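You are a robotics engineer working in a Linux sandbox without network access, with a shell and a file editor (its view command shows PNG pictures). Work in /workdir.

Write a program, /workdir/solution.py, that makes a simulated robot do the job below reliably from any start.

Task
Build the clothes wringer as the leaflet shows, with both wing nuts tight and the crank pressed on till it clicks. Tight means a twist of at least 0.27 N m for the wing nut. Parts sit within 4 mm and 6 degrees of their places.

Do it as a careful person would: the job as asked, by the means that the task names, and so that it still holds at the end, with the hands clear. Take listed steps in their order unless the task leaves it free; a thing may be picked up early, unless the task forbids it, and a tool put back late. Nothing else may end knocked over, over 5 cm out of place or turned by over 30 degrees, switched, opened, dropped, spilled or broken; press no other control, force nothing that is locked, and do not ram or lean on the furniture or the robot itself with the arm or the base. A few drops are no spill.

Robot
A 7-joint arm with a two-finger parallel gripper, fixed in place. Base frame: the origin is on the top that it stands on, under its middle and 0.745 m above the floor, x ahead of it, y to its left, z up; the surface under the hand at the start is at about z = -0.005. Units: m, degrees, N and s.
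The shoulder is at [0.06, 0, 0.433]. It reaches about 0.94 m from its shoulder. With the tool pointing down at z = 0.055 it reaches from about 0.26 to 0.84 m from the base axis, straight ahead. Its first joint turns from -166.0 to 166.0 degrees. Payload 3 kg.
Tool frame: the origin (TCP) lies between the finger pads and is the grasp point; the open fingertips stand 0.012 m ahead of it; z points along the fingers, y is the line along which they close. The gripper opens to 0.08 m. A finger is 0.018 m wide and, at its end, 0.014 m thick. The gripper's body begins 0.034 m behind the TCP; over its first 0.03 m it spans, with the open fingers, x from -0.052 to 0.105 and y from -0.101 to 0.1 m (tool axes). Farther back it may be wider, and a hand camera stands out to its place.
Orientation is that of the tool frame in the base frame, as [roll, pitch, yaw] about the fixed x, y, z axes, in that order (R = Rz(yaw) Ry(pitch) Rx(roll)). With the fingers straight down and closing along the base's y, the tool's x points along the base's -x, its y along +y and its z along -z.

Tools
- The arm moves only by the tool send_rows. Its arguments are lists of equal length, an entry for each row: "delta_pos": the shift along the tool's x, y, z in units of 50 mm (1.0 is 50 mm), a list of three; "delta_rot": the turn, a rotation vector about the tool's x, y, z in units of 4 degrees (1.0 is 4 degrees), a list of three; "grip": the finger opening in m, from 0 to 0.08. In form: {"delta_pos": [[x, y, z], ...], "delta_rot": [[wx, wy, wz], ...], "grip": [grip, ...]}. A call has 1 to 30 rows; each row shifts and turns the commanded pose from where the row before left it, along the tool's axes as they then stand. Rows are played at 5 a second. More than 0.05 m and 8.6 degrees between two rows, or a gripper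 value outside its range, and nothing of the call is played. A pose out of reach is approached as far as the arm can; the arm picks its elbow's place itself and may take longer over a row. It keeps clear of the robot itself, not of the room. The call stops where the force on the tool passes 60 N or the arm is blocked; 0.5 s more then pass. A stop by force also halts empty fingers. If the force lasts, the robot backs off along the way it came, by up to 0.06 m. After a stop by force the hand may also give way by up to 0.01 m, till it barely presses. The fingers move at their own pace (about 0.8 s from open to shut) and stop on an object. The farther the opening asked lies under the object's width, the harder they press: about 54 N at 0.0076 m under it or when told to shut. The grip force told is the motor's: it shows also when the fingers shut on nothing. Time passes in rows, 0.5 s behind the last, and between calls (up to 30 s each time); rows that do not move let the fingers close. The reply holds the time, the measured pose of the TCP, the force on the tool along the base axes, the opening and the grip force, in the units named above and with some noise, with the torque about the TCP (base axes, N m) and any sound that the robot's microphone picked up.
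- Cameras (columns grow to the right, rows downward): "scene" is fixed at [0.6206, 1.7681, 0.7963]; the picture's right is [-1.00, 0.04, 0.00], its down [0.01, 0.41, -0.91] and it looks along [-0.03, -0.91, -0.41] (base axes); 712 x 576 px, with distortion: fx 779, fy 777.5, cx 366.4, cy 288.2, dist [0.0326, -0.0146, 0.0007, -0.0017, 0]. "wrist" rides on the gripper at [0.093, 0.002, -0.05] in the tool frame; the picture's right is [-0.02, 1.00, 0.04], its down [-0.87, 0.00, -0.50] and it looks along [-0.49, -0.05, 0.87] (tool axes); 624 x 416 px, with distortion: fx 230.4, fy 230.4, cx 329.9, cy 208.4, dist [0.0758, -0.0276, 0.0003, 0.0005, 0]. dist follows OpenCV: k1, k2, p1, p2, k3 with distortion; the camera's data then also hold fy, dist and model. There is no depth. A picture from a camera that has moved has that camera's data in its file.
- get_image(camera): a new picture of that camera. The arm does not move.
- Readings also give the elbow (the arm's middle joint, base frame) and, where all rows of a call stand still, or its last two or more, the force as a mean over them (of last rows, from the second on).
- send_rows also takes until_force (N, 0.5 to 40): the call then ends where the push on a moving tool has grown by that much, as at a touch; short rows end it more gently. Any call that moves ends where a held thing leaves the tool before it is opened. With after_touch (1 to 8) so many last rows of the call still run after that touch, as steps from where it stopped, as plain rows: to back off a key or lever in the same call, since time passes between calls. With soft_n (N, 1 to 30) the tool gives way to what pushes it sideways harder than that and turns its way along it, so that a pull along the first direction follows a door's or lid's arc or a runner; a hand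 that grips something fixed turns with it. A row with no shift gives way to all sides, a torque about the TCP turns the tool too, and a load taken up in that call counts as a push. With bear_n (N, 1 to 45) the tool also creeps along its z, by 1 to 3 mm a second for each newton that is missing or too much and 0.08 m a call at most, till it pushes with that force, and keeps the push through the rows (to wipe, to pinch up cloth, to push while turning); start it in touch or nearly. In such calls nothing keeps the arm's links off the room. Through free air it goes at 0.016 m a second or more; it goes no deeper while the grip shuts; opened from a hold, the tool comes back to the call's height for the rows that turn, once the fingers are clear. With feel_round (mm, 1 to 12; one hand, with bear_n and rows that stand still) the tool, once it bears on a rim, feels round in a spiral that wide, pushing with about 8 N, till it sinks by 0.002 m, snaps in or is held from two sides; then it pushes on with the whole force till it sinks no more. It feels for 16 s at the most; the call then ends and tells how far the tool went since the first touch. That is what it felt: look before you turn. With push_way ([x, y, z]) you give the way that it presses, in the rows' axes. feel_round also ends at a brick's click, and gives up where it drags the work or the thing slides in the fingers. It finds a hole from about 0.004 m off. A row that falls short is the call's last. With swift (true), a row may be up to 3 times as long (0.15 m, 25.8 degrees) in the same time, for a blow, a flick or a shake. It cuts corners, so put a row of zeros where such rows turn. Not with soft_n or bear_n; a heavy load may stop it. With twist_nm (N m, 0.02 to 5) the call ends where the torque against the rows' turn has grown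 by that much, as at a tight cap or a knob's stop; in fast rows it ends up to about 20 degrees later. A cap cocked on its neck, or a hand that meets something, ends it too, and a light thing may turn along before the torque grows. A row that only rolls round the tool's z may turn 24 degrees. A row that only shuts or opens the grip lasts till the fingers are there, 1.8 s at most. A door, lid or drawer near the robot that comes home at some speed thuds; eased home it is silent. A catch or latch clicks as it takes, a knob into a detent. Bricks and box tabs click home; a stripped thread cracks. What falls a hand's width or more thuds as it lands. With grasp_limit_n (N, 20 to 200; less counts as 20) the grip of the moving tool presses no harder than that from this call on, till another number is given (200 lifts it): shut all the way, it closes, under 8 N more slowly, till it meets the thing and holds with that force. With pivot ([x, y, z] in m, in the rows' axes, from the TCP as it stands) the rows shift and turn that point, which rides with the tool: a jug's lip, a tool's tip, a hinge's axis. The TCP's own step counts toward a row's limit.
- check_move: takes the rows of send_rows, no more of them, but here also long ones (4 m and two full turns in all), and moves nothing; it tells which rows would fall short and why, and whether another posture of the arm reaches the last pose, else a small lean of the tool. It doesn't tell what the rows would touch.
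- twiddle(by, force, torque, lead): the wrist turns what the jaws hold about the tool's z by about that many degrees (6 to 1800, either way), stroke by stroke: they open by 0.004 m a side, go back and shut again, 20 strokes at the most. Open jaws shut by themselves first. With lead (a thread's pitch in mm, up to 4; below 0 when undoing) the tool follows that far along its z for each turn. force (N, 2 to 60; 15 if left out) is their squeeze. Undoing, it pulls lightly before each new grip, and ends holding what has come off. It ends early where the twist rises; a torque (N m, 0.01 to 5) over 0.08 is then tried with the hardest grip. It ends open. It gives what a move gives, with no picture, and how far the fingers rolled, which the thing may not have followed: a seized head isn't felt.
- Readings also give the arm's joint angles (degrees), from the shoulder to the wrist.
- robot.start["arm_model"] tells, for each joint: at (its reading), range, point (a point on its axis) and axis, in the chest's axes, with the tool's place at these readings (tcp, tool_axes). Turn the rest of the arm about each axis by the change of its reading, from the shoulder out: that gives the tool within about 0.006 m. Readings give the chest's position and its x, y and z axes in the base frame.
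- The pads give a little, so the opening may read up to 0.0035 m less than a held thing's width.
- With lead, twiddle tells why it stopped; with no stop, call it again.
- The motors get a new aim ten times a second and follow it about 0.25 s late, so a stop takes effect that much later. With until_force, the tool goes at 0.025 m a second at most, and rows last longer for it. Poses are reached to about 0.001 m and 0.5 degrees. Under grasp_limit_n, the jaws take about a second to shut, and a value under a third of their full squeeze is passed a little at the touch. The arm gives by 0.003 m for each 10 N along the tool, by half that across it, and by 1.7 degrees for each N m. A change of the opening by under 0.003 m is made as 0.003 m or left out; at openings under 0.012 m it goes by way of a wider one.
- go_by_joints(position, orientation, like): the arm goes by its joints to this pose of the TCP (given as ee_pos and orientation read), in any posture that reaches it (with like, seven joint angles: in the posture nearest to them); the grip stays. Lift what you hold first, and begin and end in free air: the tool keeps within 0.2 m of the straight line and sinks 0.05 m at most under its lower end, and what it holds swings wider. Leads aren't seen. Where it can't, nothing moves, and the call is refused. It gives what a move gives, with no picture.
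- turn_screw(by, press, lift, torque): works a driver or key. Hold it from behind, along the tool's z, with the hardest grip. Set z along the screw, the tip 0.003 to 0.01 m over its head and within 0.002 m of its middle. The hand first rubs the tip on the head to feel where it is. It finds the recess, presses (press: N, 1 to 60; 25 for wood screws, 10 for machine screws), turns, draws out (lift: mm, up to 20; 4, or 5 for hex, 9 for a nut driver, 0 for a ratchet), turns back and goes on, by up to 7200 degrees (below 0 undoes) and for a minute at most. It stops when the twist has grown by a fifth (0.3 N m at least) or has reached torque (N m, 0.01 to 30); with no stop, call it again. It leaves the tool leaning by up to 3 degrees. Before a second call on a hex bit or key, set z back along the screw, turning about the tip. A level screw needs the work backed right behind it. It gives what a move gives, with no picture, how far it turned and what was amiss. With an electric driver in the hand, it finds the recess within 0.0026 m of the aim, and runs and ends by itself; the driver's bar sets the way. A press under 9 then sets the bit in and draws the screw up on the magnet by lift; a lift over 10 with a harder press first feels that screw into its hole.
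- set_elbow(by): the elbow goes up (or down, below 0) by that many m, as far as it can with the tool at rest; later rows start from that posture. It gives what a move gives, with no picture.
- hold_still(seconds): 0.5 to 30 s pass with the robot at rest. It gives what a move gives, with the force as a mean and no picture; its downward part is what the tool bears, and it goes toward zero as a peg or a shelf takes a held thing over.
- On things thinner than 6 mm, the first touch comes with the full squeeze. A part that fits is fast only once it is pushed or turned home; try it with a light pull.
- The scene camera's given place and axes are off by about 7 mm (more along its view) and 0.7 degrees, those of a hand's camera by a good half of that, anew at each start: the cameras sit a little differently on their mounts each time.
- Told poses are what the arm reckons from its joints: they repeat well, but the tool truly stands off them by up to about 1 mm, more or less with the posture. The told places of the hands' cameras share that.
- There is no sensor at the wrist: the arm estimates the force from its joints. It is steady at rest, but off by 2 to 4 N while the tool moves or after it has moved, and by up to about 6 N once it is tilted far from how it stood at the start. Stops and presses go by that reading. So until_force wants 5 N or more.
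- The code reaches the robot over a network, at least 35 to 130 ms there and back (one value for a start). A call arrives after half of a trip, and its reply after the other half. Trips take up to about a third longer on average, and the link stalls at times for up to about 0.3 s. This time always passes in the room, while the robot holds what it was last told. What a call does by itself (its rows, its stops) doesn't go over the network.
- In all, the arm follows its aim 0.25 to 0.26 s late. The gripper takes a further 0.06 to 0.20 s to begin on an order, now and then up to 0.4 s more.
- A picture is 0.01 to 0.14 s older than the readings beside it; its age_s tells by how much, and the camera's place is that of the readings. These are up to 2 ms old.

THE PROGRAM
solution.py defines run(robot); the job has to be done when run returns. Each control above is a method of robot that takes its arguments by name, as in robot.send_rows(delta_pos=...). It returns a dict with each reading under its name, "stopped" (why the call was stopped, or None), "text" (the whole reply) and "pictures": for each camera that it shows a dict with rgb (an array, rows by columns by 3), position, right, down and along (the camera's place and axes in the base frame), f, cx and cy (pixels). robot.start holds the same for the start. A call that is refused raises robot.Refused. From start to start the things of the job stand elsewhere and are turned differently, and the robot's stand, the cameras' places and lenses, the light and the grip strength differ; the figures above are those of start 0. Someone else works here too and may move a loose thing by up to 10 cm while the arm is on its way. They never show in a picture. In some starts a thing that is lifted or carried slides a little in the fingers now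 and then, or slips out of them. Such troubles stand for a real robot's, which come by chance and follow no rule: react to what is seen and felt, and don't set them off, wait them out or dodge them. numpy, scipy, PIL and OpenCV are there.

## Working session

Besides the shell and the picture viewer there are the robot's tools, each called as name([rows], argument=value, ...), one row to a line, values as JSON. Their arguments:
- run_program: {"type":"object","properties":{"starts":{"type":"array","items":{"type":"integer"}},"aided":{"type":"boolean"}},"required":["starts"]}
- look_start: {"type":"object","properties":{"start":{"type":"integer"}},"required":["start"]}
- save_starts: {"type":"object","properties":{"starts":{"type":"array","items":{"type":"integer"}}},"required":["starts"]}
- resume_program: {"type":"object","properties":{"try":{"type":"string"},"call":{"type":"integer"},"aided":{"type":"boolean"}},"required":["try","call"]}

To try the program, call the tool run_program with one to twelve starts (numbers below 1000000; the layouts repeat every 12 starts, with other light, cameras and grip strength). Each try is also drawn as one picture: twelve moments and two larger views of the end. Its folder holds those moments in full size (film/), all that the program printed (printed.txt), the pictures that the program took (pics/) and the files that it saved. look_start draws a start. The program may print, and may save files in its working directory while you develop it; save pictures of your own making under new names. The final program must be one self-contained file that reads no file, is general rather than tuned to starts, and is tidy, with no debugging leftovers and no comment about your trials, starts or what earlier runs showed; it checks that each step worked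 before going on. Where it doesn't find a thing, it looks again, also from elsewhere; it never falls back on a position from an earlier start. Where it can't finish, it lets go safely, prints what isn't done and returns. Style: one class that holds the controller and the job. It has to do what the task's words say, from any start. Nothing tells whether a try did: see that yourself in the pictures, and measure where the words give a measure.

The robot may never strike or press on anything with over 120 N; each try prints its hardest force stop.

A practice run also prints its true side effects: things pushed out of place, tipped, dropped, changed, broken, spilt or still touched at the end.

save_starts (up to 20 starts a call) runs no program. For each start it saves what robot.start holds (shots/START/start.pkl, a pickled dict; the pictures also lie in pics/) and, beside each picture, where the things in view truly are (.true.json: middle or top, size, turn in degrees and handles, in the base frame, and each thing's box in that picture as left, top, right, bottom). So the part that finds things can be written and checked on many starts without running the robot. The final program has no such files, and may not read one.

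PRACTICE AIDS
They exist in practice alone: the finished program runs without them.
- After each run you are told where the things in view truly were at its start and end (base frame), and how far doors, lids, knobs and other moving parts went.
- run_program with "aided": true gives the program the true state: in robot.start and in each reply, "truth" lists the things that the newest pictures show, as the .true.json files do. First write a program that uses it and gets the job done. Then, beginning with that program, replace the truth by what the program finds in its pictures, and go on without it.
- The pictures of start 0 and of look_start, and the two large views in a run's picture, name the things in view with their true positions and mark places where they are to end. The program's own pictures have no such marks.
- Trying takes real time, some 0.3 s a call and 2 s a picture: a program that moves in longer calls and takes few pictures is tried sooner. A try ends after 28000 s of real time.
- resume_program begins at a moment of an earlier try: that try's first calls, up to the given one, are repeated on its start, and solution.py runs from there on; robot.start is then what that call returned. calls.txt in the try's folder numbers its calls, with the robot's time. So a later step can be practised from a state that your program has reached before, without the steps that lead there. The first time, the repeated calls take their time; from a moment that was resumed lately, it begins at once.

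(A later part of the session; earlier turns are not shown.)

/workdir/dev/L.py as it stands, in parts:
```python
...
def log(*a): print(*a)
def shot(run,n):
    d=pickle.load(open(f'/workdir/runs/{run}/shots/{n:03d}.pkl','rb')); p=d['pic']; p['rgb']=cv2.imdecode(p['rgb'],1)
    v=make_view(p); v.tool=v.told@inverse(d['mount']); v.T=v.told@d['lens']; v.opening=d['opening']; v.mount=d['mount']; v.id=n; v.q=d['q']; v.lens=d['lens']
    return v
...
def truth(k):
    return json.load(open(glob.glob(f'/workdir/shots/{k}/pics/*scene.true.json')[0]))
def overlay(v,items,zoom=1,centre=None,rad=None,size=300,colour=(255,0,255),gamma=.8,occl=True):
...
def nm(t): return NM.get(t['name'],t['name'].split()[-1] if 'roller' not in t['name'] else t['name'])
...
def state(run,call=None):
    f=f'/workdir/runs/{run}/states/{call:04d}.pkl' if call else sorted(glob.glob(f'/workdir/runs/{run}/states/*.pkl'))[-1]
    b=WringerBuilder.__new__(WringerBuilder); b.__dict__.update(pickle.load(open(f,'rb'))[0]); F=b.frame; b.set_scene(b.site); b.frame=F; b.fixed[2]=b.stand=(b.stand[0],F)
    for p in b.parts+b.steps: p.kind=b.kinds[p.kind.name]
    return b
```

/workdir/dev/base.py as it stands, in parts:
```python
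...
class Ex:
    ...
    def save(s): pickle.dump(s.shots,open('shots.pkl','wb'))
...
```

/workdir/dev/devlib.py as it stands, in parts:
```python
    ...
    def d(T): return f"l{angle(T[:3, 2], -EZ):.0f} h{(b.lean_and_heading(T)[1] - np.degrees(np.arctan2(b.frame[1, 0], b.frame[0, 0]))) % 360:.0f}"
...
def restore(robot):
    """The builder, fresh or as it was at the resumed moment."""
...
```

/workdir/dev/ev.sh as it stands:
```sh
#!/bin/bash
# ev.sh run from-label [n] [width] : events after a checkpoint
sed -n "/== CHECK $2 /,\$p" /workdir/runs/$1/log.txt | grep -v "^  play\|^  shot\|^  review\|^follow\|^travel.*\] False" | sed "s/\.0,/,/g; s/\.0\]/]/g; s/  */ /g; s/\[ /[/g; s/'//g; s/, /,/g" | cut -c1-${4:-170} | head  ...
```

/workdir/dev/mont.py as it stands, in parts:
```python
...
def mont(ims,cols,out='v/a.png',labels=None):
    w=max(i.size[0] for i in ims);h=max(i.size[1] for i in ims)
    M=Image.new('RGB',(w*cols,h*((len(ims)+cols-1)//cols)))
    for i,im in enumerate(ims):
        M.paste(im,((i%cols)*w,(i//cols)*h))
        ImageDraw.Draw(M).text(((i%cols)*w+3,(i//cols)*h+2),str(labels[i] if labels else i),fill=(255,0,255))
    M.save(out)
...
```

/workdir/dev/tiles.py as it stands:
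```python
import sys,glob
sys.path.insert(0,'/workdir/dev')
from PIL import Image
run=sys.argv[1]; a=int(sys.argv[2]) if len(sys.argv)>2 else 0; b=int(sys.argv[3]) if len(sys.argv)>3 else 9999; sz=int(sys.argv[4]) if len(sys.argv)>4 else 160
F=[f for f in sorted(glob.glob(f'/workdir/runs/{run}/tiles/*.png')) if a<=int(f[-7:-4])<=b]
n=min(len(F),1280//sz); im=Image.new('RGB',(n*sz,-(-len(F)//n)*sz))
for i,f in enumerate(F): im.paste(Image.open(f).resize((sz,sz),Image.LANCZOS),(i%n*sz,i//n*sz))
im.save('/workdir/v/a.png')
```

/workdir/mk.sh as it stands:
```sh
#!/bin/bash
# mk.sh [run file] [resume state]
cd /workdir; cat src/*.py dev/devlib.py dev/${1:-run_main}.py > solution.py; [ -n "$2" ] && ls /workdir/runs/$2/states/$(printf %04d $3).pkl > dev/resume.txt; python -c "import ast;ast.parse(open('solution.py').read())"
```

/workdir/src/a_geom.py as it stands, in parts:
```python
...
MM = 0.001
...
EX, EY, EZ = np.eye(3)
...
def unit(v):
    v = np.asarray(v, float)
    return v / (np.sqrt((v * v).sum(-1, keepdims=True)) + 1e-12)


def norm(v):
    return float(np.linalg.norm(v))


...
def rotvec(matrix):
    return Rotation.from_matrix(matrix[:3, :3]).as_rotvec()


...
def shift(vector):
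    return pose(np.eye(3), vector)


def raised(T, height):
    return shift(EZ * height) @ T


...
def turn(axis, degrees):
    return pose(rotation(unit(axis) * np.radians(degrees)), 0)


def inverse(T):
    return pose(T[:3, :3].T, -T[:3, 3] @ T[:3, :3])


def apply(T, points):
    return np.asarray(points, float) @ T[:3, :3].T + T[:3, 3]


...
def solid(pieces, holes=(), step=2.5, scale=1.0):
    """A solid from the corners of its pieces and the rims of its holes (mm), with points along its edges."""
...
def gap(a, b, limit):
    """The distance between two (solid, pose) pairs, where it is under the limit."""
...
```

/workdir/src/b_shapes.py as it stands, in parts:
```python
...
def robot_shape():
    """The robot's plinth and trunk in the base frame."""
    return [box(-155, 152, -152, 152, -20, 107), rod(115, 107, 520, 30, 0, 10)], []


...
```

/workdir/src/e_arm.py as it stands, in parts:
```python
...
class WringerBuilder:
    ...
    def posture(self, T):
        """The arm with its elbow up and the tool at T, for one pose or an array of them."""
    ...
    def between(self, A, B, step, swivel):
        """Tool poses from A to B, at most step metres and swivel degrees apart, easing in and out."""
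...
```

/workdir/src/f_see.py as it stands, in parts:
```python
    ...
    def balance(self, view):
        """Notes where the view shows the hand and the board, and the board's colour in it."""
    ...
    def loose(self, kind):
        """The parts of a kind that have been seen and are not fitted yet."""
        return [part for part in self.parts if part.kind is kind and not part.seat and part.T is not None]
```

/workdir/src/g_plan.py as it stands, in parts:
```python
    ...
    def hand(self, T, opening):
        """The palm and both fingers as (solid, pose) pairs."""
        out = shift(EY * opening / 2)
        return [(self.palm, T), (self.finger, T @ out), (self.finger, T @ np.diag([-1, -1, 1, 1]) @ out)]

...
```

```bash
cd /workdir; dev/ev.sh 019_start5 7 48 190; grep -n "shot" runs/019_start5/log.txt | awk '$5>160 && $5<290 {printf "%s ", $3}'; python dev/tiles.py 019_start5 45 75 160
```

```text
== CHECK 7 call 162 real 497 cpu 63 sim 327.6
plan spring moves 1 cost 6.7 at [480.3 -38.9 -9.9] up [0. -0. 1.] l8 h301 > l8 h270 drop 2 w15 G[1.4 0. 23.7] 
inspect spring merit 0.65 (0.52,0.75,0.22) moved [-0.2 -0.4 -0. ] 0.0 TRUE[0.2 -0. -0.3] tilt 0
 wider 0.64
took spring width 14.8 13.8 [0.1 -0.1 -0.1] 50.5
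hold spring 12.2 [-9. 0. 5.] [-0. -21. -0.] 0.18 [0.18,0.26,0.28,0.28,0.28,0.29] TRUE[0.5 -0.2 -0.2] tilt 0 TRUE[0.5 -4.7 -7.1] tilt 0
SLID
REPLAN True False True
hold spring 8.8 [5.8 -0. -2.5] [-0. 27.8 -0. ] 0.3 [0.29,0.31,0.31,0.3,0.37,0.31] TRUE[0.2 -2.3 -7.9] tilt 21 TRUE[0.2 -3.2 -4.1] tilt 21
SLID
REPLAN True False True
hold spring 9.5 [7.7 0. -0.1] [-0. 32.8 -0. ] 0.28 [0.27,0.25,0.25,0.24,0.22,0.29] TRUE[0.1 -4.9 -3. ] tilt 7 TRUE[0.1 -2.7 -4.3] tilt 7
left 0.3 of 9.4 [0. 0. 0.] TRUE[-0.6 -4.1 -3. ] tilt 7
seen spring 1 [0.54,0.54,0.54] [0.2 0.1 -0. ] 0.3 merit 0.16 seat TRUE[-0.5 -0.4 -0.3] tilt 0
== CHECK 8 call 186 real 541 cpu 67 sim 372.9
plan spring moves 1 cost 5.8 at [430.1 -35. -9.9] up [0. -0. 1.] l8 h318 > l8 h270 drop 0 w15 G[0.6 0. 17.8] 
inspect spring merit 0.58 (0.45,0.79,0.27) moved [-0.1 -0.4 -0. ] 0.0 TRUE[0.3 -0.1 -0.3] tilt 0
 wider 0.57
took spring width 14.8 13.8 [-0.1 -0.1 2. ] 49.6
hold spring 11.1 [4. -0. -5.4] [-0. 33.5 -0. ] 0.28 [0.27,0.24,0.48,0.29,0.23,0.23] TRUE[-0.2 0.9 0.5] tilt 0 TRUE[-0.2 -1.5 4.6] tilt 0
SLID
REPLAN True False False
hold spring 5.1 [-3.8 -0. -2.9] [0.1 -2.5 -0. ] 0.12 [0.13,0.54,0.28,0.54,0.54,0.29] TRUE[0.1 -0. 5. ] tilt 24 TRUE[0.5 2.3 9. ] tilt 24
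SLID
REPLAN True False False
hold spring 5.1 [0.9 -0. -4.3] [0. -2.4 -0. ] 0.23 [0.23,0.37,0.24,0.28,0.28,0.28] TRUE[0.5 3.4 7.8] tilt 13 TRUE[0.3 1.8 12.1] tilt 13
SLID
REPLAN True False None
SEEK spring 4 [(np.float64(0.56),array([432.7,-38.2,-10. ])),(np.float64(0.05),array([230. ,-148.5,6.4]))]
plan spring moves 1 cost 5.8 at [432.7 -38.2 -10. ] up [0. 0. 1.] l8 h307 > l8 h270 drop 0 w15 G[0.6 0. 17.8] 
inspect spring merit 0.65 (0.51,0.8,0.23) moved [-0. -0.4 0. ] 0.0 TRUE[0.3 -0.1 -0.3] tilt 0
 wider 0.64
took spring width 14.8 13.8 [-0.6 -0.2 0.6] 50.2
hold spring 14.5 [9.1 0. -7.6] [-0. 35.6 -0. ] 0.28 [0.29,0.29,0.35,0.24,0.29,0.24] TRUE[-0.2 -0.2 0.1] tilt 0 TRUE[-0.1 1.7 7.1] tilt 0
SLID
REPLAN True False True
hold spring 8.8 [-1.8 0. -1.8] [-0. 19.8 0. ] 0.2 [0.2,0.17,0.23,0.23,0.29,0.21] TRUE[-0.5 -5.8 5. ] tilt 36 TRUE[-0.5 -1.5 6.8] tilt 36
SLID
REPLAN True False None
SEEK spring 4 [(np.float64(0.43),array([411.3,13.2,-2.9])),(np.float64(0.36),array([183. ,-99.4,-2.2])),(np.float64(0.25),array([153.2,-115. ,0.1]))]
SEEK spring 13 [(np.float64(0.48),array([402.9,-1.8,-9.8])),(np.float64(0.38),array([-310.4,-127.9,7.3])),(np.float64(0.35),array([-199.2,-115.5,3.8]))]
plan spring moves 1 cost 8.2 at [402.9 -1.8 -9.8] up [-0.3 -0.9 0.2] l0 h7 > l0 h277 drop 0 w18 G[-2.7 -10.7 17.8] PINCH
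inspect spring merit 0.25 (0.21,0.57,0.41) moved [-0.2 1.7 -1.1] 1.5 TRUE[-1.6 -2.5 -5. ] tilt 90
 wider 0.35
LOST spring
SEEK spring 4 [(np.float64(0.47),array([181.9,-109.2,21.6])),(np.float64(0.38),array([375.7,-85.2,5.5])),(np.float64(0.1),array([222.8,-161.3,14.7]))]
plan spring moves 1 cost 6.6 at [191. -106.1 3.7] up [0.4 0.2 0.9] l22 h348 > l8 h270 drop 0 w15 G[1.4 0. 23.7] 
inspect spring merit -0.0 (0.17,0.03,0.29) moved [-3.7 2.6 -2.6] 4.3 TRUE[89.2 -106.2 -115.3] tilt 0
45 46 47 48 49 50 51 52 53 54 55 56 57 58 59 60 61 62 63 64 65 66 67 68 69 70 71 72 73 74 75 76 77 78 79 80 81 82 83 84 85 86 87 88 89 
```

View /workdir/v/a.png

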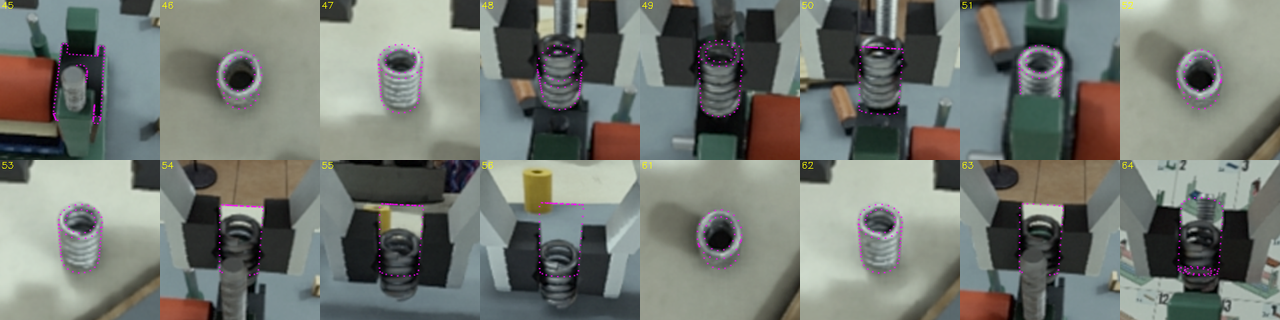

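```bash
cd /workdir; for k in 0 2 5 9; do echo "== $k"; grep -v "^  play\|^  shot\|^travel\|^follow" runs/019_start$k/log.txt | grep -A1 "^took" | grep "^hold" | sed "s/  */ /g; s/\[ /[/g; s/, /,/g; s/hold //; s/TRUE//g" | cut -c1-150; done
```

```text
== 0
pan 0.5 [-0.1 0.1 0.3] [-0.2 -0.1 0. ] 0.55 [0.6,0.6,0.6,0.58,0.6,0.55] [-0.1 0.4 -0.2] tilt 0 [-0.2 0.3 -0.6] tilt 0
fork 0.5 [-0.3 0.1 0.2] [-0.1 -0.4 -0.1] 0.6 [0.63,0.63,0.63,0.63,0.63,0.63] [-0.5 0.2 0.2] tilt 0 [-0.6 0.4 0. ] tilt 0
fork 0.1 [0.1 -0.1 -0. ] [0.1 0.2 -0. ] 0.58 [0.58,0.58,0.58,0.58,0.58,0.48] [-0.1 -0.6 0.4] tilt 0 [-0.2 -0.6 0.4] tilt 0
drive roller 0.7 [0.1 -0. -0.3] [0. 0.2 -0. ] 0.4 [0.43,0.43,0.43,0.43,0.43,0.43] [0.1 -0.1 0.1] tilt 90 [0.1 -0. 0.4] tilt 90
top roller 0.9 [0.3 -0. 0.3] [-0. -0.1 0.3] 0.36 [0.42,0.43,0.43,0.43,0.43,0.43] [-0.5 -0.4 1. ] tilt 90 [-0.8 -0.3 0.7] tilt 90
block 0.5 [0. -0. -0.3] [0. 0.3 -0.2] 0.38 [0.4,0.42,0.41,0.41,0.41,0.41] [-0.4 -0.3 0. ] tilt 0 [-0.4 -0.3 0.4] tilt 0
block 1.5 [-0.8 -0. -0.3] [0.3 -4.2 -0.2] 0.42 [0.46,0.46,0.46,0.46,0.46,0.46] [-0.5 -0.8 0.9] tilt 9 [-0.5 -0.7 0.5] tilt 9
block 0.8 [0.6 0.1 -0.4] [-0.1 -0.2 0.3] 0.45 [0.48,0.49,0.49,0.49,0.49,0.36] [-0.3 -0.1 -0.5] tilt 0 [-0.2 0.4 -0. ] tilt 0
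spring 1.3 [-1. 0.1 -0.4] [-0. -5.2 -0. ] 0.29 [0.3,0.36,0.3,0.32,0.28,0.29] [-0.2 0.6 0.9] tilt 0 [-0.1 0.5 1.1] tilt 0
spring 2.2 [-1.8 0. -0.6] [0. -7.8 0. ] 0.34 [0.34,0.4,0.41,0.35,0.35,0.41] [-0.7 0.7 0.6] tilt 0 [-0.7 0.2 0.6] tilt 0
bar 4.5 [1.8 0. -2.1] [-0.9 -0.5 0.7] 0.33 [0.39,0.41,0.4,0.41,0.41,0.4] [-0.7 1.2 -0.1] tilt 7 [-0.1 1.7 2.6] tilt 7
bar 1.0 [-0.7 -0. -0.2] [-0.4 0.2 -0.1] 0.47 [0.49,0.5,0.51,0.5,0.51,0.51] [-0.3 -0.2 0.5] tilt 0 [0.5 -0.3 0.7] tilt 0
washer 0.3 [0.3 -0. 0. ] [0. 0. 0.] 0.66 [0.7,0.7,0.7,0.69,0.69,0.68] [0.3 -0.2 0.8] tilt 1 [0.6 -0.2 0.8] tilt 1
washer 3.6 [-2.6 0. 2.2] [-0. -1.5 0. ] 0.44 [0.55,0.56,0.55,0.56,0.53,0.56] [-0.2 0.3 0.9] tilt 0 [-2.7 0.3 -1.3] tilt 0
nut 0.3 [0.1 0.2 0.1] [-0.4 -0.2 0.2] 0.46 [0.53,0.52,0.52,0.52,0.52,0.52] 
nut 2.3 [-1.2 -0.1 0.9] [-0. -3.5 -0.1] 0.35 [0.44,0.48,0.51,0.51,0.37,0.5] 
== 2
== 5
pan 1.0 [-0.7 -0.1 -0.2] [-0. -0.2 -0.3] 0.56 [0.62,0.63,0.63,0.63,0.62,0.62] [0.2 -0.5 0.5] tilt 0 [-0.5 -0.4 0.7] tilt 0
fork 0.9 [-0.8 -0.1 0.4] [0.2 -0.3 0. ] 0.6 [0.6,0.61,0.61,0.61,0.61,0.49] [-0. 0.1 -0. ] tilt 0 [0. 0.7 -0.4] tilt 0
fork 0.9 [-0.4 0.4 -0.1] [-0.5 0.3 0.3] 0.47 [0.52,0.53,0.53,0.53,0.53,0.41] [-0.2 0.2 0.2] tilt 1 [-0. -0.4 0.4] tilt 1
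drive roller 1.0 [0. -0.1 0.1] [-0. -0.4 -0.2] 0.38 [0.44,0.43,0.44,0.43,0.43,0.43] [0.5 0.1 0.9] tilt 90 [0.5 0. 0.9] tilt 90
top roller 1.7 [-0.1 -0.1 0.1] [-0.1 -0.7 0.4] 0.36 [0.44,0.44,0.44,0.44,0.44,0.44] [-0.5 -0.4 1.3] tilt 90 [-0.4 -0.5 1.1] tilt 90
block 0.8 [-0. -0. -0.8] [0. 0.2 0. ] 0.3 [0.32,0.35,0.36,0.34,0.36,0.34] [-0.1 -0.5 -0.1] tilt 0 [-0.1 -0.5 0.7] tilt 0
block 0.7 [0.1 0.1 -0.5] [-0.2 0.3 0.1] 0.41 [0.44,0.47,0.47,0.47,0.47,0.35] [0.1 -0.7 -0.5] tilt 0 [0.1 -0.8 -0. ] tilt 0
spring 12.2 [-9. 0. 5.] [-0. -21. -0.] 0.18 [0.18,0.26,0.28,0.28,0.28,0.29] [0.5 -0.2 -0.2] tilt 0 [0.5 -4.7 -7.1] tilt 0
spring 11.1 [4. -0. -5.4] [-0. 33.5 -0. ] 0.28 [0.27,0.24,0.48,0.29,0.23,0.23] [-0.2 0.9 0.5] tilt 0 [-0.2 -1.5 4.6] tilt 0
spring 14.5 [9.1 0. -7.6] [-0. 35.6 -0. ] 0.28 [0.29,0.29,0.35,0.24,0.29,0.24] [-0.2 -0.2 0.1] tilt 0 [-0.1 1.7 7.1] tilt 0
crank 1.2 [-0. 0.1 -1.1] [-0.1 -1.4 -0.1] 0.29 [0.36,0.37,0.37,0.36,0.25,0.25] [-0.7 -1. 0.1] tilt 12 [-0.8 -1. 0.6] tilt 12
shelf 0.6 [-0.2 -0.1 -0.3] [0. 0.2 -0.1] 0.64 [0.69,0.69,0.69,0.69,0.69,0.39] [0.1 -0.2 0. ] tilt 0 [0.1 -0.4 0.3] tilt 0
crank 1.1 [-0.2 -0.1 -0.5] [-0. -1. 0.6] 0.24 [0.42,0.42,0.42,0.42,0.38,0.18] [-0.2 -0.4 -0.1] tilt 12 [0.1 -0.3 -0.1] tilt 12
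== 9
pan 1.3 [-1.1 -0.1 0.5] [0.2 -0.1 -0.1] 0.55 [0.6,0.61,0.61,0.62,0.61,0.38] [-0.2 0.2 0.4] tilt 1 [-1.3 0.2 -0.1] tilt 1
fork 0.9 [-0.4 -0.2 0.6] [0.2 -0.4 -0.2] 0.55 [0.61,0.62,0.62,0.62,0.62,0.62] [-0.1 0. 0.5] tilt 0 [-0.1 0.3 -0. ] tilt 0
fork 9.1 [-6.6 0.1 3.9] [-0.2 -6.2 -0.1] 0.33 [0.35,0.43,0.53,0.53,0.53,0.53] [-0.4 2.8 4.7] tilt 6 [-0.4 -0.5 0.5] tilt 6
drive roller 4.1 [-4. -0. -0.2] [-0. -0.3 0. ] 0.36 [0.39,0.39,0.39,0.39,0.39,0.21] [-0.4 0. 1.4] tilt 90 [3.5 0.1 1.1] tilt 90
top roller 7.7 [-0. -0.1 0.3] [0. 3.5 -0.2] 0.2 [0.43,0.45,0.45,0.45,0.45,0.45] [-0.5 -0.4 1.5] tilt 86 [-0.5 -0.5 1.3] tilt 86
block 1.9 [0.2 0.1 0.7] [-0. 3.1 -0.2] 0.32 [0.33,0.36,0.37,0.37,0.37,0.37] [-0.2 0.4 1.4] tilt 3 [-0.2 -0.1 0.7] tilt 3
block 2.9 [-1.6 -0. 1.2] [0.2 -2.9 -0.2] 0.41 [0.44,0.53,0.53,0.53,0.53,0.53] [0.2 0.2 1.3] tilt 3 [0.2 -0.4 -0.4] tilt 3
spring 8.3 [-6.9 -0. -1.6] [0. -32.7 -0. ] 0.26 [0.28,0.34,0.36,0.36,0.35,0.35] [-0.7 0. 0.6] tilt 1 [-0.7 -1.1 0.6] tilt 1
spring 9.3 [-7.4 -0. -0.3] [-0. -32.6 -0. ] 0.23 [0.23,0.33,0.37,0.38,0.37,0.36] [-0.6 0.1 0.4] tilt 0 [-0.6 -1.7 -0.9] tilt 0
spring 9.3 [-3.9 -0.1 4.2] [-0.1 9.7 -0. ] 0.32 [0.31,0.34,0.32,0.33,0.33,0.33] [-0.5 0.1 0.2] tilt 0 [-0.5 -5.6 -4.1] tilt 0
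spring 7.0 [4.3 -0. 2.7] [-0. 21.4 -0. ] 0.29 [0.28,0.31,0.3,0.28,0.28,0.29] [0.3 -0.4 0.3] tilt 0 [0.2 0.4 -2.4] tilt 0
bar 20.7 [4.3 -0.4 -8.9] [0.4 4.9 0.8] 0.27 [0.31,0.33,0.35,0.35,0.28,0.29] [0.2 -0.8 -2.4] tilt 9 [0.6 -2.3 7.2] tilt 9
washer 0.8 [-0.1 -0. 0.6] [0. 0.7 0. ] 0.24 [0.4,0.42,0.0,0.42,0.29,0.3] [-0. 0.2 1. ] tilt 0 [0.1 0.1 0.4] tilt 0
washer 0.5 [0.4 -0. 0.2] [-0. 0.4 -0. ] 0.42 [0.52,0.57,0.0,0.55,0.54,0.53] [0.1 0.7 1. ] tilt 0 [0.4 0.7 0.8] tilt 0
nut 3.3 [-1. -0. 0.4] [-0.1 7.4 0.1] 0.35 [0.36,0.49,0.49,0.49,0.49,0.49] 
nut 3.8 [-0. -0. 0.3] [-0. 10.3 0. ] 0.27 [0.28,0.5,0.5,0.5,0.5,0.35] 
```

```bash
cd /workdir; dev/ev.sh 019_start0 9 36 170 | grep -v "^hold" ; grep -B6 -m1 "REPLAN False" runs/019_start0/log.txt | cut -c1-220; grep -B4 -m1 "TAKE FAILED" runs/019_start0/log.txt | cut -c1-220;  for k in 2 9; do grep -B1 "FRAME MOVED" runs/019_start$k/log.txt | grep follow; done; sed -n '/CHECK 2 /,$p' runs/019_start2/log.txt | grep -v review | head -12 | cut -c1-220
```

```text
== CHECK 9 call 219 real 573 cpu 65 sim 431.3
plan bar moves 1 cost 13.0 at [-422. -129.6 -3.4] up [0. 0.2 1. ] l33 h279 > l32 h3 drop 0 w17 G[-36.9 0.8 26.7] 
inspect bar merit 0.71 (0.53,0.94,0.25) moved [-0.2 -0.3 1.1] 0.2 TRUE[-0.4 0.6 0.3] tilt 10
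 wider 0.71
TAKE FAILED
plan bar moves 1 cost 13.4 at [-422.1 -129.3 -2.2] up [-0. -0.2 1. ] l32 h99 > l32 h183 drop 0 w17 G[38.7 -1.3 29.6] 
inspect bar merit 0.83 (0.64,0.84,0.07) moved [-0.4 0.3 0.2] 1.0 TRUE[-0.1 0.8 0.5] tilt 10
took bar width 17.2 17.1 [-0.5 -0.6 2. ] 54.1
left 28.6 of 27.9 [0. 0. 0.] TRUE[-0.7 1. -0.3] tilt 8
left 28.6 of 27.9 [-0.7 -1. -0. ] TRUE[-0.3 0.8 -0.2] tilt 8
left 28.7 of 27.9 [0.5 -1.1 -0. ] TRUE[-0.7 1.1 -0.1] tilt 9
left 28.5 of 27.9 [1.2 -0.1 -0. ] TRUE[-0.8 1.1 -0.3] tilt 8
left 28.2 of 27.9 [0.7 1. 0. ] TRUE[-1. 1.2 -0.7] tilt 9
left 28.4 of 27.9 [-0.5 1.1 0. ] TRUE[-0. 0.9 -0.5] tilt 9
left 28.4 of 27.9 [-1.2 0.1 0. ] TRUE[-0.3 0.7 -0.5] tilt 9
left 28.9 of 27.9 [-1.4 -2. -0. ] TRUE[-0.4 0.7 0.1] tilt 9
SLID
REPLAN True True False
left 13.4 of 0.0 [0. 0. 0.] TRUE[-2.2 3.3 10.3] tilt 9
plan bar moves 1 cost 5.2 at [-100.2 -180.3 -0.5] up [0. 0. 1.] l0 h355 > l0 h0 drop 0 w16 G[0. 0. 27.5] 
inspect bar merit 0.82 (0.63,0.84,0.08) moved [5.1 4.7 0. ] 0.6 TRUE[0.1 -0.2 0.3] tilt 0
plan bar moves 1 cost 5.2 at [-99.3 -187.2 -0.5] up [-0. 0. 1.] l0 h356 > l0 h0 drop 0 w16 G[0. 0. 27.5] 
inspect bar merit 0.8 (0.61,0.84,0.07) moved [-0.1 0.1 0. ] 0.1 TRUE[0.2 -0.1 0.3] tilt 0
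took bar width 16.2 16.8 [0.3 -0.9 0.2] 54.0
took drive roller width 38.4 37.7 [-0.3  0.  -0.1] 54.0
  play 6  at [-197.6  -62.5   49.3] err [-0.5 -0.7 -1.3] 0.13 [0.0, 1.6, -3.3] open 0.0377 q [9.0, 55.0, -12.0, 92.0, 2.0, 46.0, -35.0] 
travel [ 14.6  -1.  124.1] None True
  shot 30 call 98 real 332 cpu 49 sim 206.1
follow 0.27 0.28 [-0.6  0.7 -0.1] 0.28
hold drive roller 0.7 [ 0.1 -0.  -0.3] [ 0.   0.2 -0. ] 0.4 [0.43, 0.43, 0.43, 0.43, 0.43, 0.43] TRUE[ 0.1 -0.1  0.1] tilt 90 TRUE[ 0.1 -0.   0.4] tilt 90
REPLAN False True True
inspect bar merit 0.71 (0.53, 0.94, 0.25) moved [-0.2 -0.3  1.1] 0.2 TRUE[-0.4  0.6  0.3] tilt 10
  wider 0.71
  play 2  at [-430.7  -92.6   47.5] err [-0.7 -0.6  0.4] 0.28 [-1.5, 1.8, 0.7] open 0.0287 q [-29.0, 82.0, 19.0, 49.0, 18.0, 39.0, -85.0] 
  play 8 {'until_force': 9} at [-431.4  -92.9   27.4] err [-0.4 -0.7  1.4] 0.17 [-0.9, 1.4, 2.8] open 0.0287 q [-28.0, 87.0, 19.0, 42.0, 17.0, 41.0, -84.0] stopped in row 8: the force on the tool changed by as much as wa
TAKE FAILED
follow 0.21 0.38 [-0.2  1.   0.2] 0.41
follow 0.38 0.5 [ 0.9 -2.6 -0. ] 0.48
follow 0.19 0.31 [-2.1  0.9 -0.3] 0.02
follow 0.4 0.53 [ 1.9 -0.7 -0.1] 0.04
== CHECK 2 call 70 real 265 cpu 46 sim 148.3
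plan fork moves 3 cost 32.4 at [365.  114.3   1.7] up [ 1.  0. -0.] l20 h321 > l20 h147 drop 0 w40 G[ 4.7  0.  28.6] 
travel [389.5  94.7  68.7] [190, 110] False
  play 22  at [388.9  95.6  69.3] err [-0.5 -1.   0.6] 0.23 [-0.7, -1.3, -0.3] open 0.0456 q [56.0, 29.0, 4.0, 163.0, 8.0, -12.0, -32.0] 
  shot 24 call 72 real 272 cpu 47 sim 154.5
travel [342.7 132.2  45.6] [70, 80] False
  play 7  at [343.2 132.6  65.3] err [-0.6  0.2 19.6] 0.2 [0.8, -0.5, 0.5] open 0.0456 q [84.0, 28.0, -18.0, 162.0, 14.0, 11.0, -32.0] 
inspect fork merit 0.84 (0.61, 0.92, 0.0) moved [ 0.4 -1.   0. ] 0.2 TRUE[-1.4  0.7  0.3] tilt 90
plan fork moves 3 cost 33.3 at [363.9 114.5   1.7] up [-1. -0. -0.] l20 h141 > l20 h327 drop 0 w40 G[-4.7  0.  28.6] 
travel [319.5 149.9  75.9] [66, 77] False
  play 26  at [318.7 149.9  76.1] err [ 0.4 -0.6  0.2] 0.13 [0.4, 0.2, 1.4] open 0.0456 q [47.0, 23.0, -3.0, 163.0, -51.0, 15.0, -169.0] 
  shot 25 call 75 real 281 cpu 48 sim 163.4
```

```bash
cd /workdir; cat >> dev/L.py <<'E'
def meta(run,n): return pickle.load(open(f'/workdir/runs/{run}/shots/{n:03d}.pkl','rb'))
def at_shot(run,n,b=None):
    b=b or state(run); d=meta(run,n); b.frame=d['frame']; b.fixed[2]=b.stand=(b.stand[0],b.frame); b.tool=b.aim=d['tool']; b.opening=b.grip=d['opening']; b.hold=d['hold']; b.held=None; b.mirages=[]; b.shunned=[]
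    for p,(nme,T,st) in zip(b.parts,d['parts']): p.T=T; p.seat=st or None; p.near=None
    if d['held']: b.held=b.parts[d['heldi']] if 'heldi' in d else [p for p in b.parts if p.kind.name==d['held'] and not p.seat][0]
    return b
def views(b,run,ids):
    V=[shot(run,i) for i in ids]
    for v in V: v.T=v.told@b.lens; b.balance(v)
    return V
E
cat > dev/t.py <<'E'
from L import *
r='019_start5'; b=at_shot(r,65); V=views(b,r,[65,66,67,68,82,83]); c=np.array([0.312, 0.373, 0.003])
I=[overlay(v,[],centre=c,rad=.04,size=210) for v in V]
r='019_start0'; b=state(r,350); 
import re
ids=[int(l.split()[1]) for l in open(f'runs/{r}/log.txt') if l.startswith('  shot') and int(l.split()[3])>350][:6]
V=views(b,r,ids); p=min(b.loose(b.kinds['nut']),key=lambda p:norm(apply(inverse(b.site),p.T[:3,3])/MM-[368,-26,7]))
I+=[overlay(v,[(p.kind.solid,p.T)]*(i<2),centre=p.T[:3,3],rad=.035,size=210) for i,v in enumerate(V)]
mont(I,6).save('v/a.png')
E
python dev/t.py; cat dev/mont.py | head -5; for k in 0 2 5 9; do grep -A1 "^follow" runs/019_start$k/log.txt | grep -v "^--" | paste - - | sed 's/\[ */[/g; s/  */ /g; s/ \]/]/g' | awk '{gsub(/[\[\]]/,""); d=sqrt($4*$4+$5*$5); if (d>0.9) printf "%s>%s (%s,%s) %s %s; ", $2,$3,$4,$5,$8,$9}'; echo; grep -c ^follow runs/019_start$k/log.txt; done
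```

```text
import sys,pickle
from PIL import Image, ImageDraw
def mont(ims,cols,out='v/a.png',labels=None):
    w=max(i.size[0] for i in ims);h=max(i.size[1] for i in ims)
    M=Image.new('RGB',(w*cols,h*((len(ims)+cols-1)//cols)))
0.16>0.27 (-0.7,0.6) hold pan; 0.27>0.28 (-0.6,0.7) hold drive; 0.47>0.49 (-0.7,1.7) seen block; 0.23>0.0 (0.1,-3.6) hold bar; 0.22>0.08 (-3.2,-12.1) hold bar; 0.24>0.09 (1.6,-11.) hold bar; 0.22>0.23 (-0.7,-0.7) hold bar; 0.24>0.23 (-0.6,1.1) hold bar; 0.29>0.3 (1.9,-1.4) hold bar; 0.11>0.12 (-0.1,-1.1) hold bar; 0.19>0.25 (3.,-7.3) seen washer; 
41
0.21>0.38 (-0.2,1.) FRAME MOVED; 0.38>0.5 (0.9,-2.6) FRAME MOVED; 
5
0.28>0.34 (0.9,0.4) hold drive; 0.28>0.32 (0.8,-0.5) hold spring; 0.08>0.12 (-3.,0.4) hold shelf; 0.01>0.04 (9.6,-0.7) hold shelf; 
26
0.16>0.3 (-0.4,0.9) hold pan; 0.19>0.31 (-2.1,0.9) FRAME MOVED; 0.4>0.53 (1.9,-0.7) FRAME MOVED; 0.45>0.46 (-0.2,2.1) hold block; 0.44>0.44 (-0.6,1.5) seen block; 0.44>0.44 (-0.3,1.6) hold spring; 0.44>0.44 (-0.2,1.2) hold spring; 0.43>0.43 (-0.2,1.8) hold spring; 0.06>0.12 (-0.5,2.4) hold washer; 0.1>0.22 (0.3,2.5) seen washer; 
35Traceback (most recent call last):
  File "/workdir/dev/t.py", line 9, in <module>
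    mont(I,6).save('v/a.png')
    ^^^^^^^^^^^^^^
AttributeError: 'NoneType' object has no attribute 'save'
```

View /workdir/v/a.png

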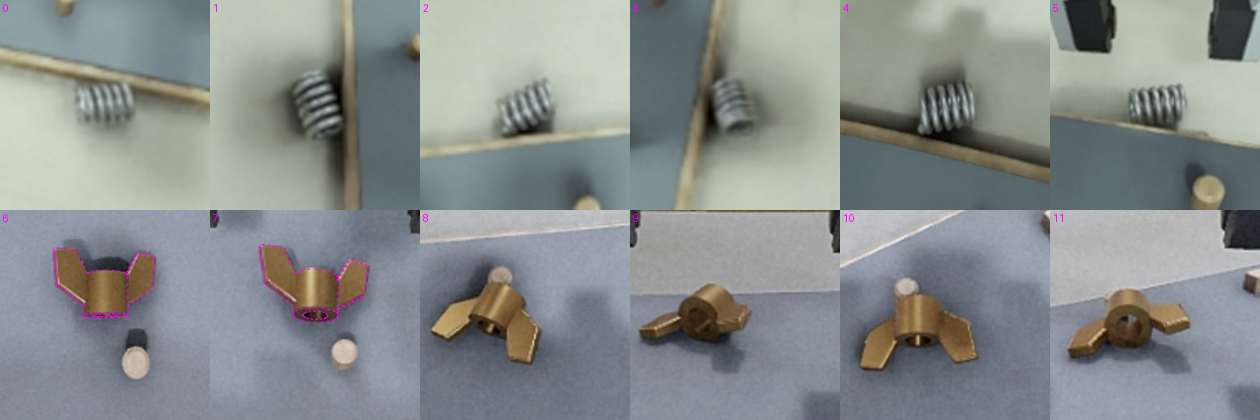

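save_starts(starts=[14,26,19,12])

```text
shots/14: start.pkl, pics/000_scene.true.json, pics/000_wrist.true.json
shots/26: start.pkl, pics/000_scene.true.json, pics/000_wrist.true.json
shots/19: start.pkl, pics/000_scene.true.json, pics/000_wrist.true.json
shots/12: start.pkl, pics/000_scene.true.json, pics/000_wrist.true.json
```

```bash
cd /workdir; cat > dev/t.py <<'E'
from L import *
for k in (2,14,26,7,19,0,12):
    print(k,' '.join(f"{nm(t)[:5]}({t['centre'][0]*1000:.0f},{t['centre'][1]*1000:.0f},t{t.get('tilt')})" for t in truth(k)['things'] if nm(t) in('pan','bar','fork','spring','crank','washer')))
E
python dev/t.py
```

```text
2 pan(697,41,t0) bar(782,-349,t14) fork(453,283,t0) sprin(342,333,t0) washe(383,368,t0) fork(220,207,t90) sprin(283,316,t0) washe(450,412,t0) crank(633,268,t90)
14 pan(697,41,t0) bar(782,-350,t14) fork(453,283,t0) sprin(342,333,t0) washe(383,368,t0) fork(220,208,t90) sprin(283,316,t0) washe(450,412,t0) crank(633,269,t90)
26 pan(697,41,t0) bar(782,-350,t14) fork(453,283,t0) sprin(342,333,t0) washe(383,368,t0) fork(218,208,t90) sprin(283,316,t0) washe(450,412,t0) crank(633,269,t90)
7 pan(501,-464,t0) bar(279,-807,t3) fork(244,-93,t90) sprin(399,35,t0) washe(491,-20,t0) fork(330,-135,t0) sprin(479,57,t0) washe(562,-31,t0) crank(605,-246,t99)
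19 pan(501,-464,t0) bar(279,-807,t3) fork(252,-88,t90) sprin(399,35,t0) washe(491,-20,t0) fork(330,-135,t0) sprin(479,57,t0) washe(562,-31,t0) crank(604,-245,t90)
0 pan(707,144,t0) bar(868,-185,t10) fork(291,291,t0) sprin(249,446,t0) washe(375,459,t0) fork(237,334,t0) sprin(303,425,t0) washe(439,496,t0) crank(538,262,t90)
12 pan(708,144,t0) bar(868,-186,t10) fork(291,291,t0) sprin(249,446,t0) washe(375,459,t0) fork(237,334,t0) sprin(303,425,t0) washe(439,495,t0) crank(538,262,t90)
```

```bash
cd /workdir; cat > dev/run_x.py <<'E'
def run(robot):
    b, label = restore(robot)
    rng = np.random.default_rng(0); out = []
    for i in range(260):
        az, r = rng.uniform(-25, 65), rng.uniform(0.24, 0.34)
        R = turn(EZ, az + rng.uniform(-200, 110)) @ turn(EY, 180 + rng.choice([0, 0, 20, -20, 38, -38]))
        T = shift(turn(EZ, az)[:3, 0] * r + EZ * 0.005) @ R
        if T[:2, 2] @ unit(T[:2, 3]) > 0.15: continue
        P = b.between(b.aim, raised(T, .28), .2, 60) + [raised(T, z) for z in np.arange(.26, -.001, -.02)]
        rows = [inverse(a) @ c for a, c in zip([b.aim] + P, P)]
        try:
            rep = robot.check_move(delta_pos=[(row[:3, 3] / 0.05).tolist() for row in rows], delta_rot=[(np.degrees(rotvec(row)) / 4).tolist() for row in rows], grip=[.05] * len(rows))
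            out.append((P, rep))
        except Exception as e: print(e); break
    pickle.dump(out, open('cm.pkl', 'wb'))
E
./mk.sh run_x
```

```text
(no output)
```

run_program(starts=[2], aided=true)

```text
start 2: the program ran to its end; ended at 15 s after 198 calls; force stops 0; side effects: none; picture: runs/021_start2/film.png
truly, at the start (base frame, m): drip pan middle [0.697, 0.041, 0.012], turned -57.0 degrees; drive roller middle [0.723, -0.204, 0.024], turned -57.0 degrees; top roller middle [0.673, -0.144, 0.024], turned -57.0 degrees; top bar middle [0.782, -0.349, 0.012], turned 33.0 degrees; feed shelf middle [0.583, 0.218, 0.013], turned -57.0 degrees; bearing fork middle [0.453, 0.283, 0.032], turned 17.0 degrees; pressure block middle [0.392, 0.217, 0.014], turned 90.0 degrees; coil spring middle [0.342, 0.333, 0.012], turned -67.0 degrees; cloth guide middle [0.44, 0.184, 0.013], turned -38.0 degrees; steel washer middle [0.383, 0.368, 0.01], turned -39.0 degrees; bearing fork middle [0.22, 0.207, 0.003], turned 84.0 degrees; pressure block middle [0.308, 0.199, 0.014], turned 63.0 degrees; coil spring middle [0.283, 0.316, 0.012], turned -168.0 degrees; cloth guide middle [0.532, 0.359, 0.013], turned -2.0 degrees; steel washer middle [0.45, 0.412, 0.01], turned 147.0 degrees; wringer crank middle [0.633, 0.268, 0.006], turned 116.0 degrees
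truly, at the end (base frame, m): drip pan middle [0.697, 0.041, 0.012], turned -57.0 degrees; drive roller middle [0.723, -0.204, 0.024], turned -57.0 degrees; top roller middle [0.673, -0.144, 0.024], turned -57.0 degrees; top bar middle [0.782, -0.349, 0.012], turned 33.0 degrees; feed shelf middle [0.583, 0.218, 0.013], turned -57.0 degrees; bearing fork middle [0.453, 0.283, 0.032], turned 17.0 degrees; pressure block middle [0.392, 0.217, 0.014], turned 90.0 degrees; coil spring middle [0.342, 0.333, 0.012], turned -67.0 degrees; cloth guide middle [0.44, 0.184, 0.013], turned -38.0 degrees; steel washer middle [0.383, 0.368, 0.01], turned -39.0 degrees; bearing fork middle [0.22, 0.207, 0.003], turned 84.0 degrees; pressure block middle [0.308, 0.199, 0.014], turned 63.0 degrees; coil spring middle [0.283, 0.316, 0.012], turned -168.0 degrees; cloth guide middle [0.532, 0.359, 0.013], turned -2.0 degrees; steel washer middle [0.45, 0.412, 0.01], turned 147.0 degrees; wringer crank middle [0.633, 0.268, 0.006], turned 116.0 degrees
```

```bash
cd /workdir; python - <<'E'
import pickle,re,collections
o=pickle.load(open('runs/020_start2/cm.pkl','rb')); print(len(o), o[0][1].keys())
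c=collections.Counter(re.sub(r'-?[\d.]+','#',r['text'])[:330] for _,r in o)
for t,n in c.most_common(5): print(n,t)
print(max((r['text'] for _,r in o),key=len)[:900])
E
```

```text
Traceback (most recent call last):
  File "<stdin>", line 2, in <module>
FileNotFoundError: [Errno 2] No such file or directory: 'runs/020_start2/cm.pkl'
```

```bash
cd /workdir; python - <<'E'
import pickle,re,collections
o=pickle.load(open('runs/021_start2/cm.pkl','rb')); print(len(o), o[0][1].keys())
c=collections.Counter(re.sub(r'-?[\d.]+','#',l)[:200] for _,r in o for l in r['text'].split('\n'))
for t,n in c.most_common(8): print(n,t)
print(sorted((r['text'] for _,r in o),key=len)[150][:900])
E
```

```text
198 dict_keys(['stopped', 'text', 'would fall short', 'truth', 'pictures'])
44 every row is in reach
23 would fall short: row #, #, #, #, #, #, #, #, #, #, #, #, #, #, # (row #: the arm would meet the robot's body; short by # m and # degrees; another posture of the arm reaches the last pose)
18 would fall short: row #, #, #, #, #, #, #, #, #, #, #, #, #, #, #, #, # (row #: the arm would meet the robot's body; short by # m and # degrees; another posture of the arm reaches the last pose)
15 would fall short: row #, #, #, #, #, #, #, #, #, #, #, #, #, #, # (row #: the arm would meet the robot's body; short by # m and # degrees; no clear posture reaches the last pose from here)
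12 would fall short: row #, #, #, #, #, #, #, #, #, #, #, #, #, #, #, # (row #: the arm would meet the robot's body; short by # m and # degrees; another posture of the arm reaches the last pose)
12 would fall short: row #, #, #, #, #, #, #, #, #, #, #, #, #, #, # (row #: the arm would meet the robot's body; short by # m and # degrees; no clear posture reaches the last pose from here; it does wit
7 would fall short: row #, #, #, #, #, # (row #: the arm would meet the robot's body; short by # m and # degrees; no clear posture reaches the last pose from here; it does with the tool turned by [#, #,
5 would fall short: row #, #, #, # (row #: the arm would meet the robot's body; short by # m and # degrees; no clear posture reaches the last pose from here; it does with the tool turned by [#, #, #] de
would fall short: row 2, 3, 4, 5, 6, 7, 8, 9, 10, 11, 12, 13, 14, 15, 16, 17, 18, 19 (row 2: the arm would meet the robot's body; short by 0.017 m and 3.0 degrees; another posture of the arm reaches the last pose)
```

```bash
cd /workdir; cat > dev/t.py <<'E'
from L import *
import re
o=pickle.load(open('runs/021_start2/cm.pkl','rb')); b=state('019_start2',29); rob=b.fixed[4]
pl=(solid(robot_shape()[0][:1],step=15),np.eye(4))
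R=[]
for P,r in o:
    t=r['text']; T=P[-1]; a=b.posture(T)
    rows=[int(x) for x in re.findall(r'\d+',t.split('(')[0])]
    res='ok ' if not rows else 'alt' if 'another posture' in t or len(P) not in rows else 'NO '
    R.append((res,round(min(gap(p,pl,.2) for p in b.hand(T,.05))/MM),round(a.spare/MM),round(float(a.bend)),round(norm(T[:2,3])/MM), rows and rows[0]-len(P)))
for res in('ok ','alt','NO '):
    X=sorted([x[1:] for x in R if x[0]==res],reverse=res=='NO '); print(res,len(X),X[:26])
E
python dev/t.py
```

```text
ok  44 [(-6, 427, -22, 307, []), (1, 404, 3, 286, []), (10, 419, -24, 322, []), (10, 428, -26, 322, []), (20, 392, 10, 279, []), (21, 382, 24, 261, []), (22, 398, 2, 300, []), (22, 418, -1, 290, []), (23, 418, 6, 267, []), (24, 390, 21, 262, []), (26, 398, 16, 259, []), (29, 403, 3, 309, []), (33, 372, 22, 293, []), (37, 339, 32, 305, []), (37, 416, 2, 280, []), (38, 400, 21, 242, []), (42, 394, 21, 256, []), (47, 400, 4, 312, []), (47, 404, 4, 301, []), (48, 412, 2, 301, []), (50, 394, -5, 336, []), (50, 412, -5, 320, []), (51, 332, 31, 324, []), (52, 418, -8, 310, []), (53, 406, -8, 333, []), (54, 382, 23, 271, [])]
alt 89 [(-12, 436, -15, 289, -14), (-10, 464, -34, 270, -15), (-7, 461, -36, 274, -14), (-6, 476, -43, 248, -16), (-2, 466, -33, 262, -14), (-2, 469, -30, 253, -16), (1, 441, -10, 268, -17), (3, 428, -26, 324, -11), (3, 453, -8, 242, -16), (4, 437, -29, 296, -13), (4, 449, -11, 258, -16), (4, 458, -36, 279, -15), (4, 460, -36, 280, -14), (5, 432, -27, 303, -12), (5, 433, -28, 317, -14), (5, 449, -32, 295, -14), (6, 424, -30, 327, -2), (7, 433, -8, 267, -14), (7, 445, -12, 260, -16), (8, 461, -37, 278, -16), (9, 424, -25, 326, -8), (11, 464, -38, 273, -14), (13, 423, -25, 331, -8), (13, 431, 1, 255, -16), (13, 450, -33, 294, -14), (13, 454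, -22, 269, -14)]
NO  65 [(40, 368, 22, 274, -5), (39, 442, -30, 275, -14), (35, 411, -22, 334, -2), (32, 434, -28, 304, -13), (27, 444, -31, 277, -14), (26, 384, 7, 295, -5), (24, 415, -23, 318, -3), (22, 417, -23, 332, -3), (21, 441, -30, 290, -14), (19, 421, 0, 266, -5), (18, 422, -24, 312, -8), (17, 417, -23, 331, -2), (16, 372, 24, 255, 0), (15, 408, -9, 320, -3), (14, 446, -31, 288, -14), (13, 412, -16, 312, -4), (11, 424, 0, 262, -5), (9, 380, 23, 248, -3), (8, 432, -27, 305, -13), (6, 450, -33, 269, -14), (4, 462, -37, 263, -15), (4, 448, -32, 282, -14), (2, 425, -14, 291, -12), (-1, 453, -34, 273, -14), (-3, 459, -36, 272, -14), (-5, 422, -12, 301, -11)]
```

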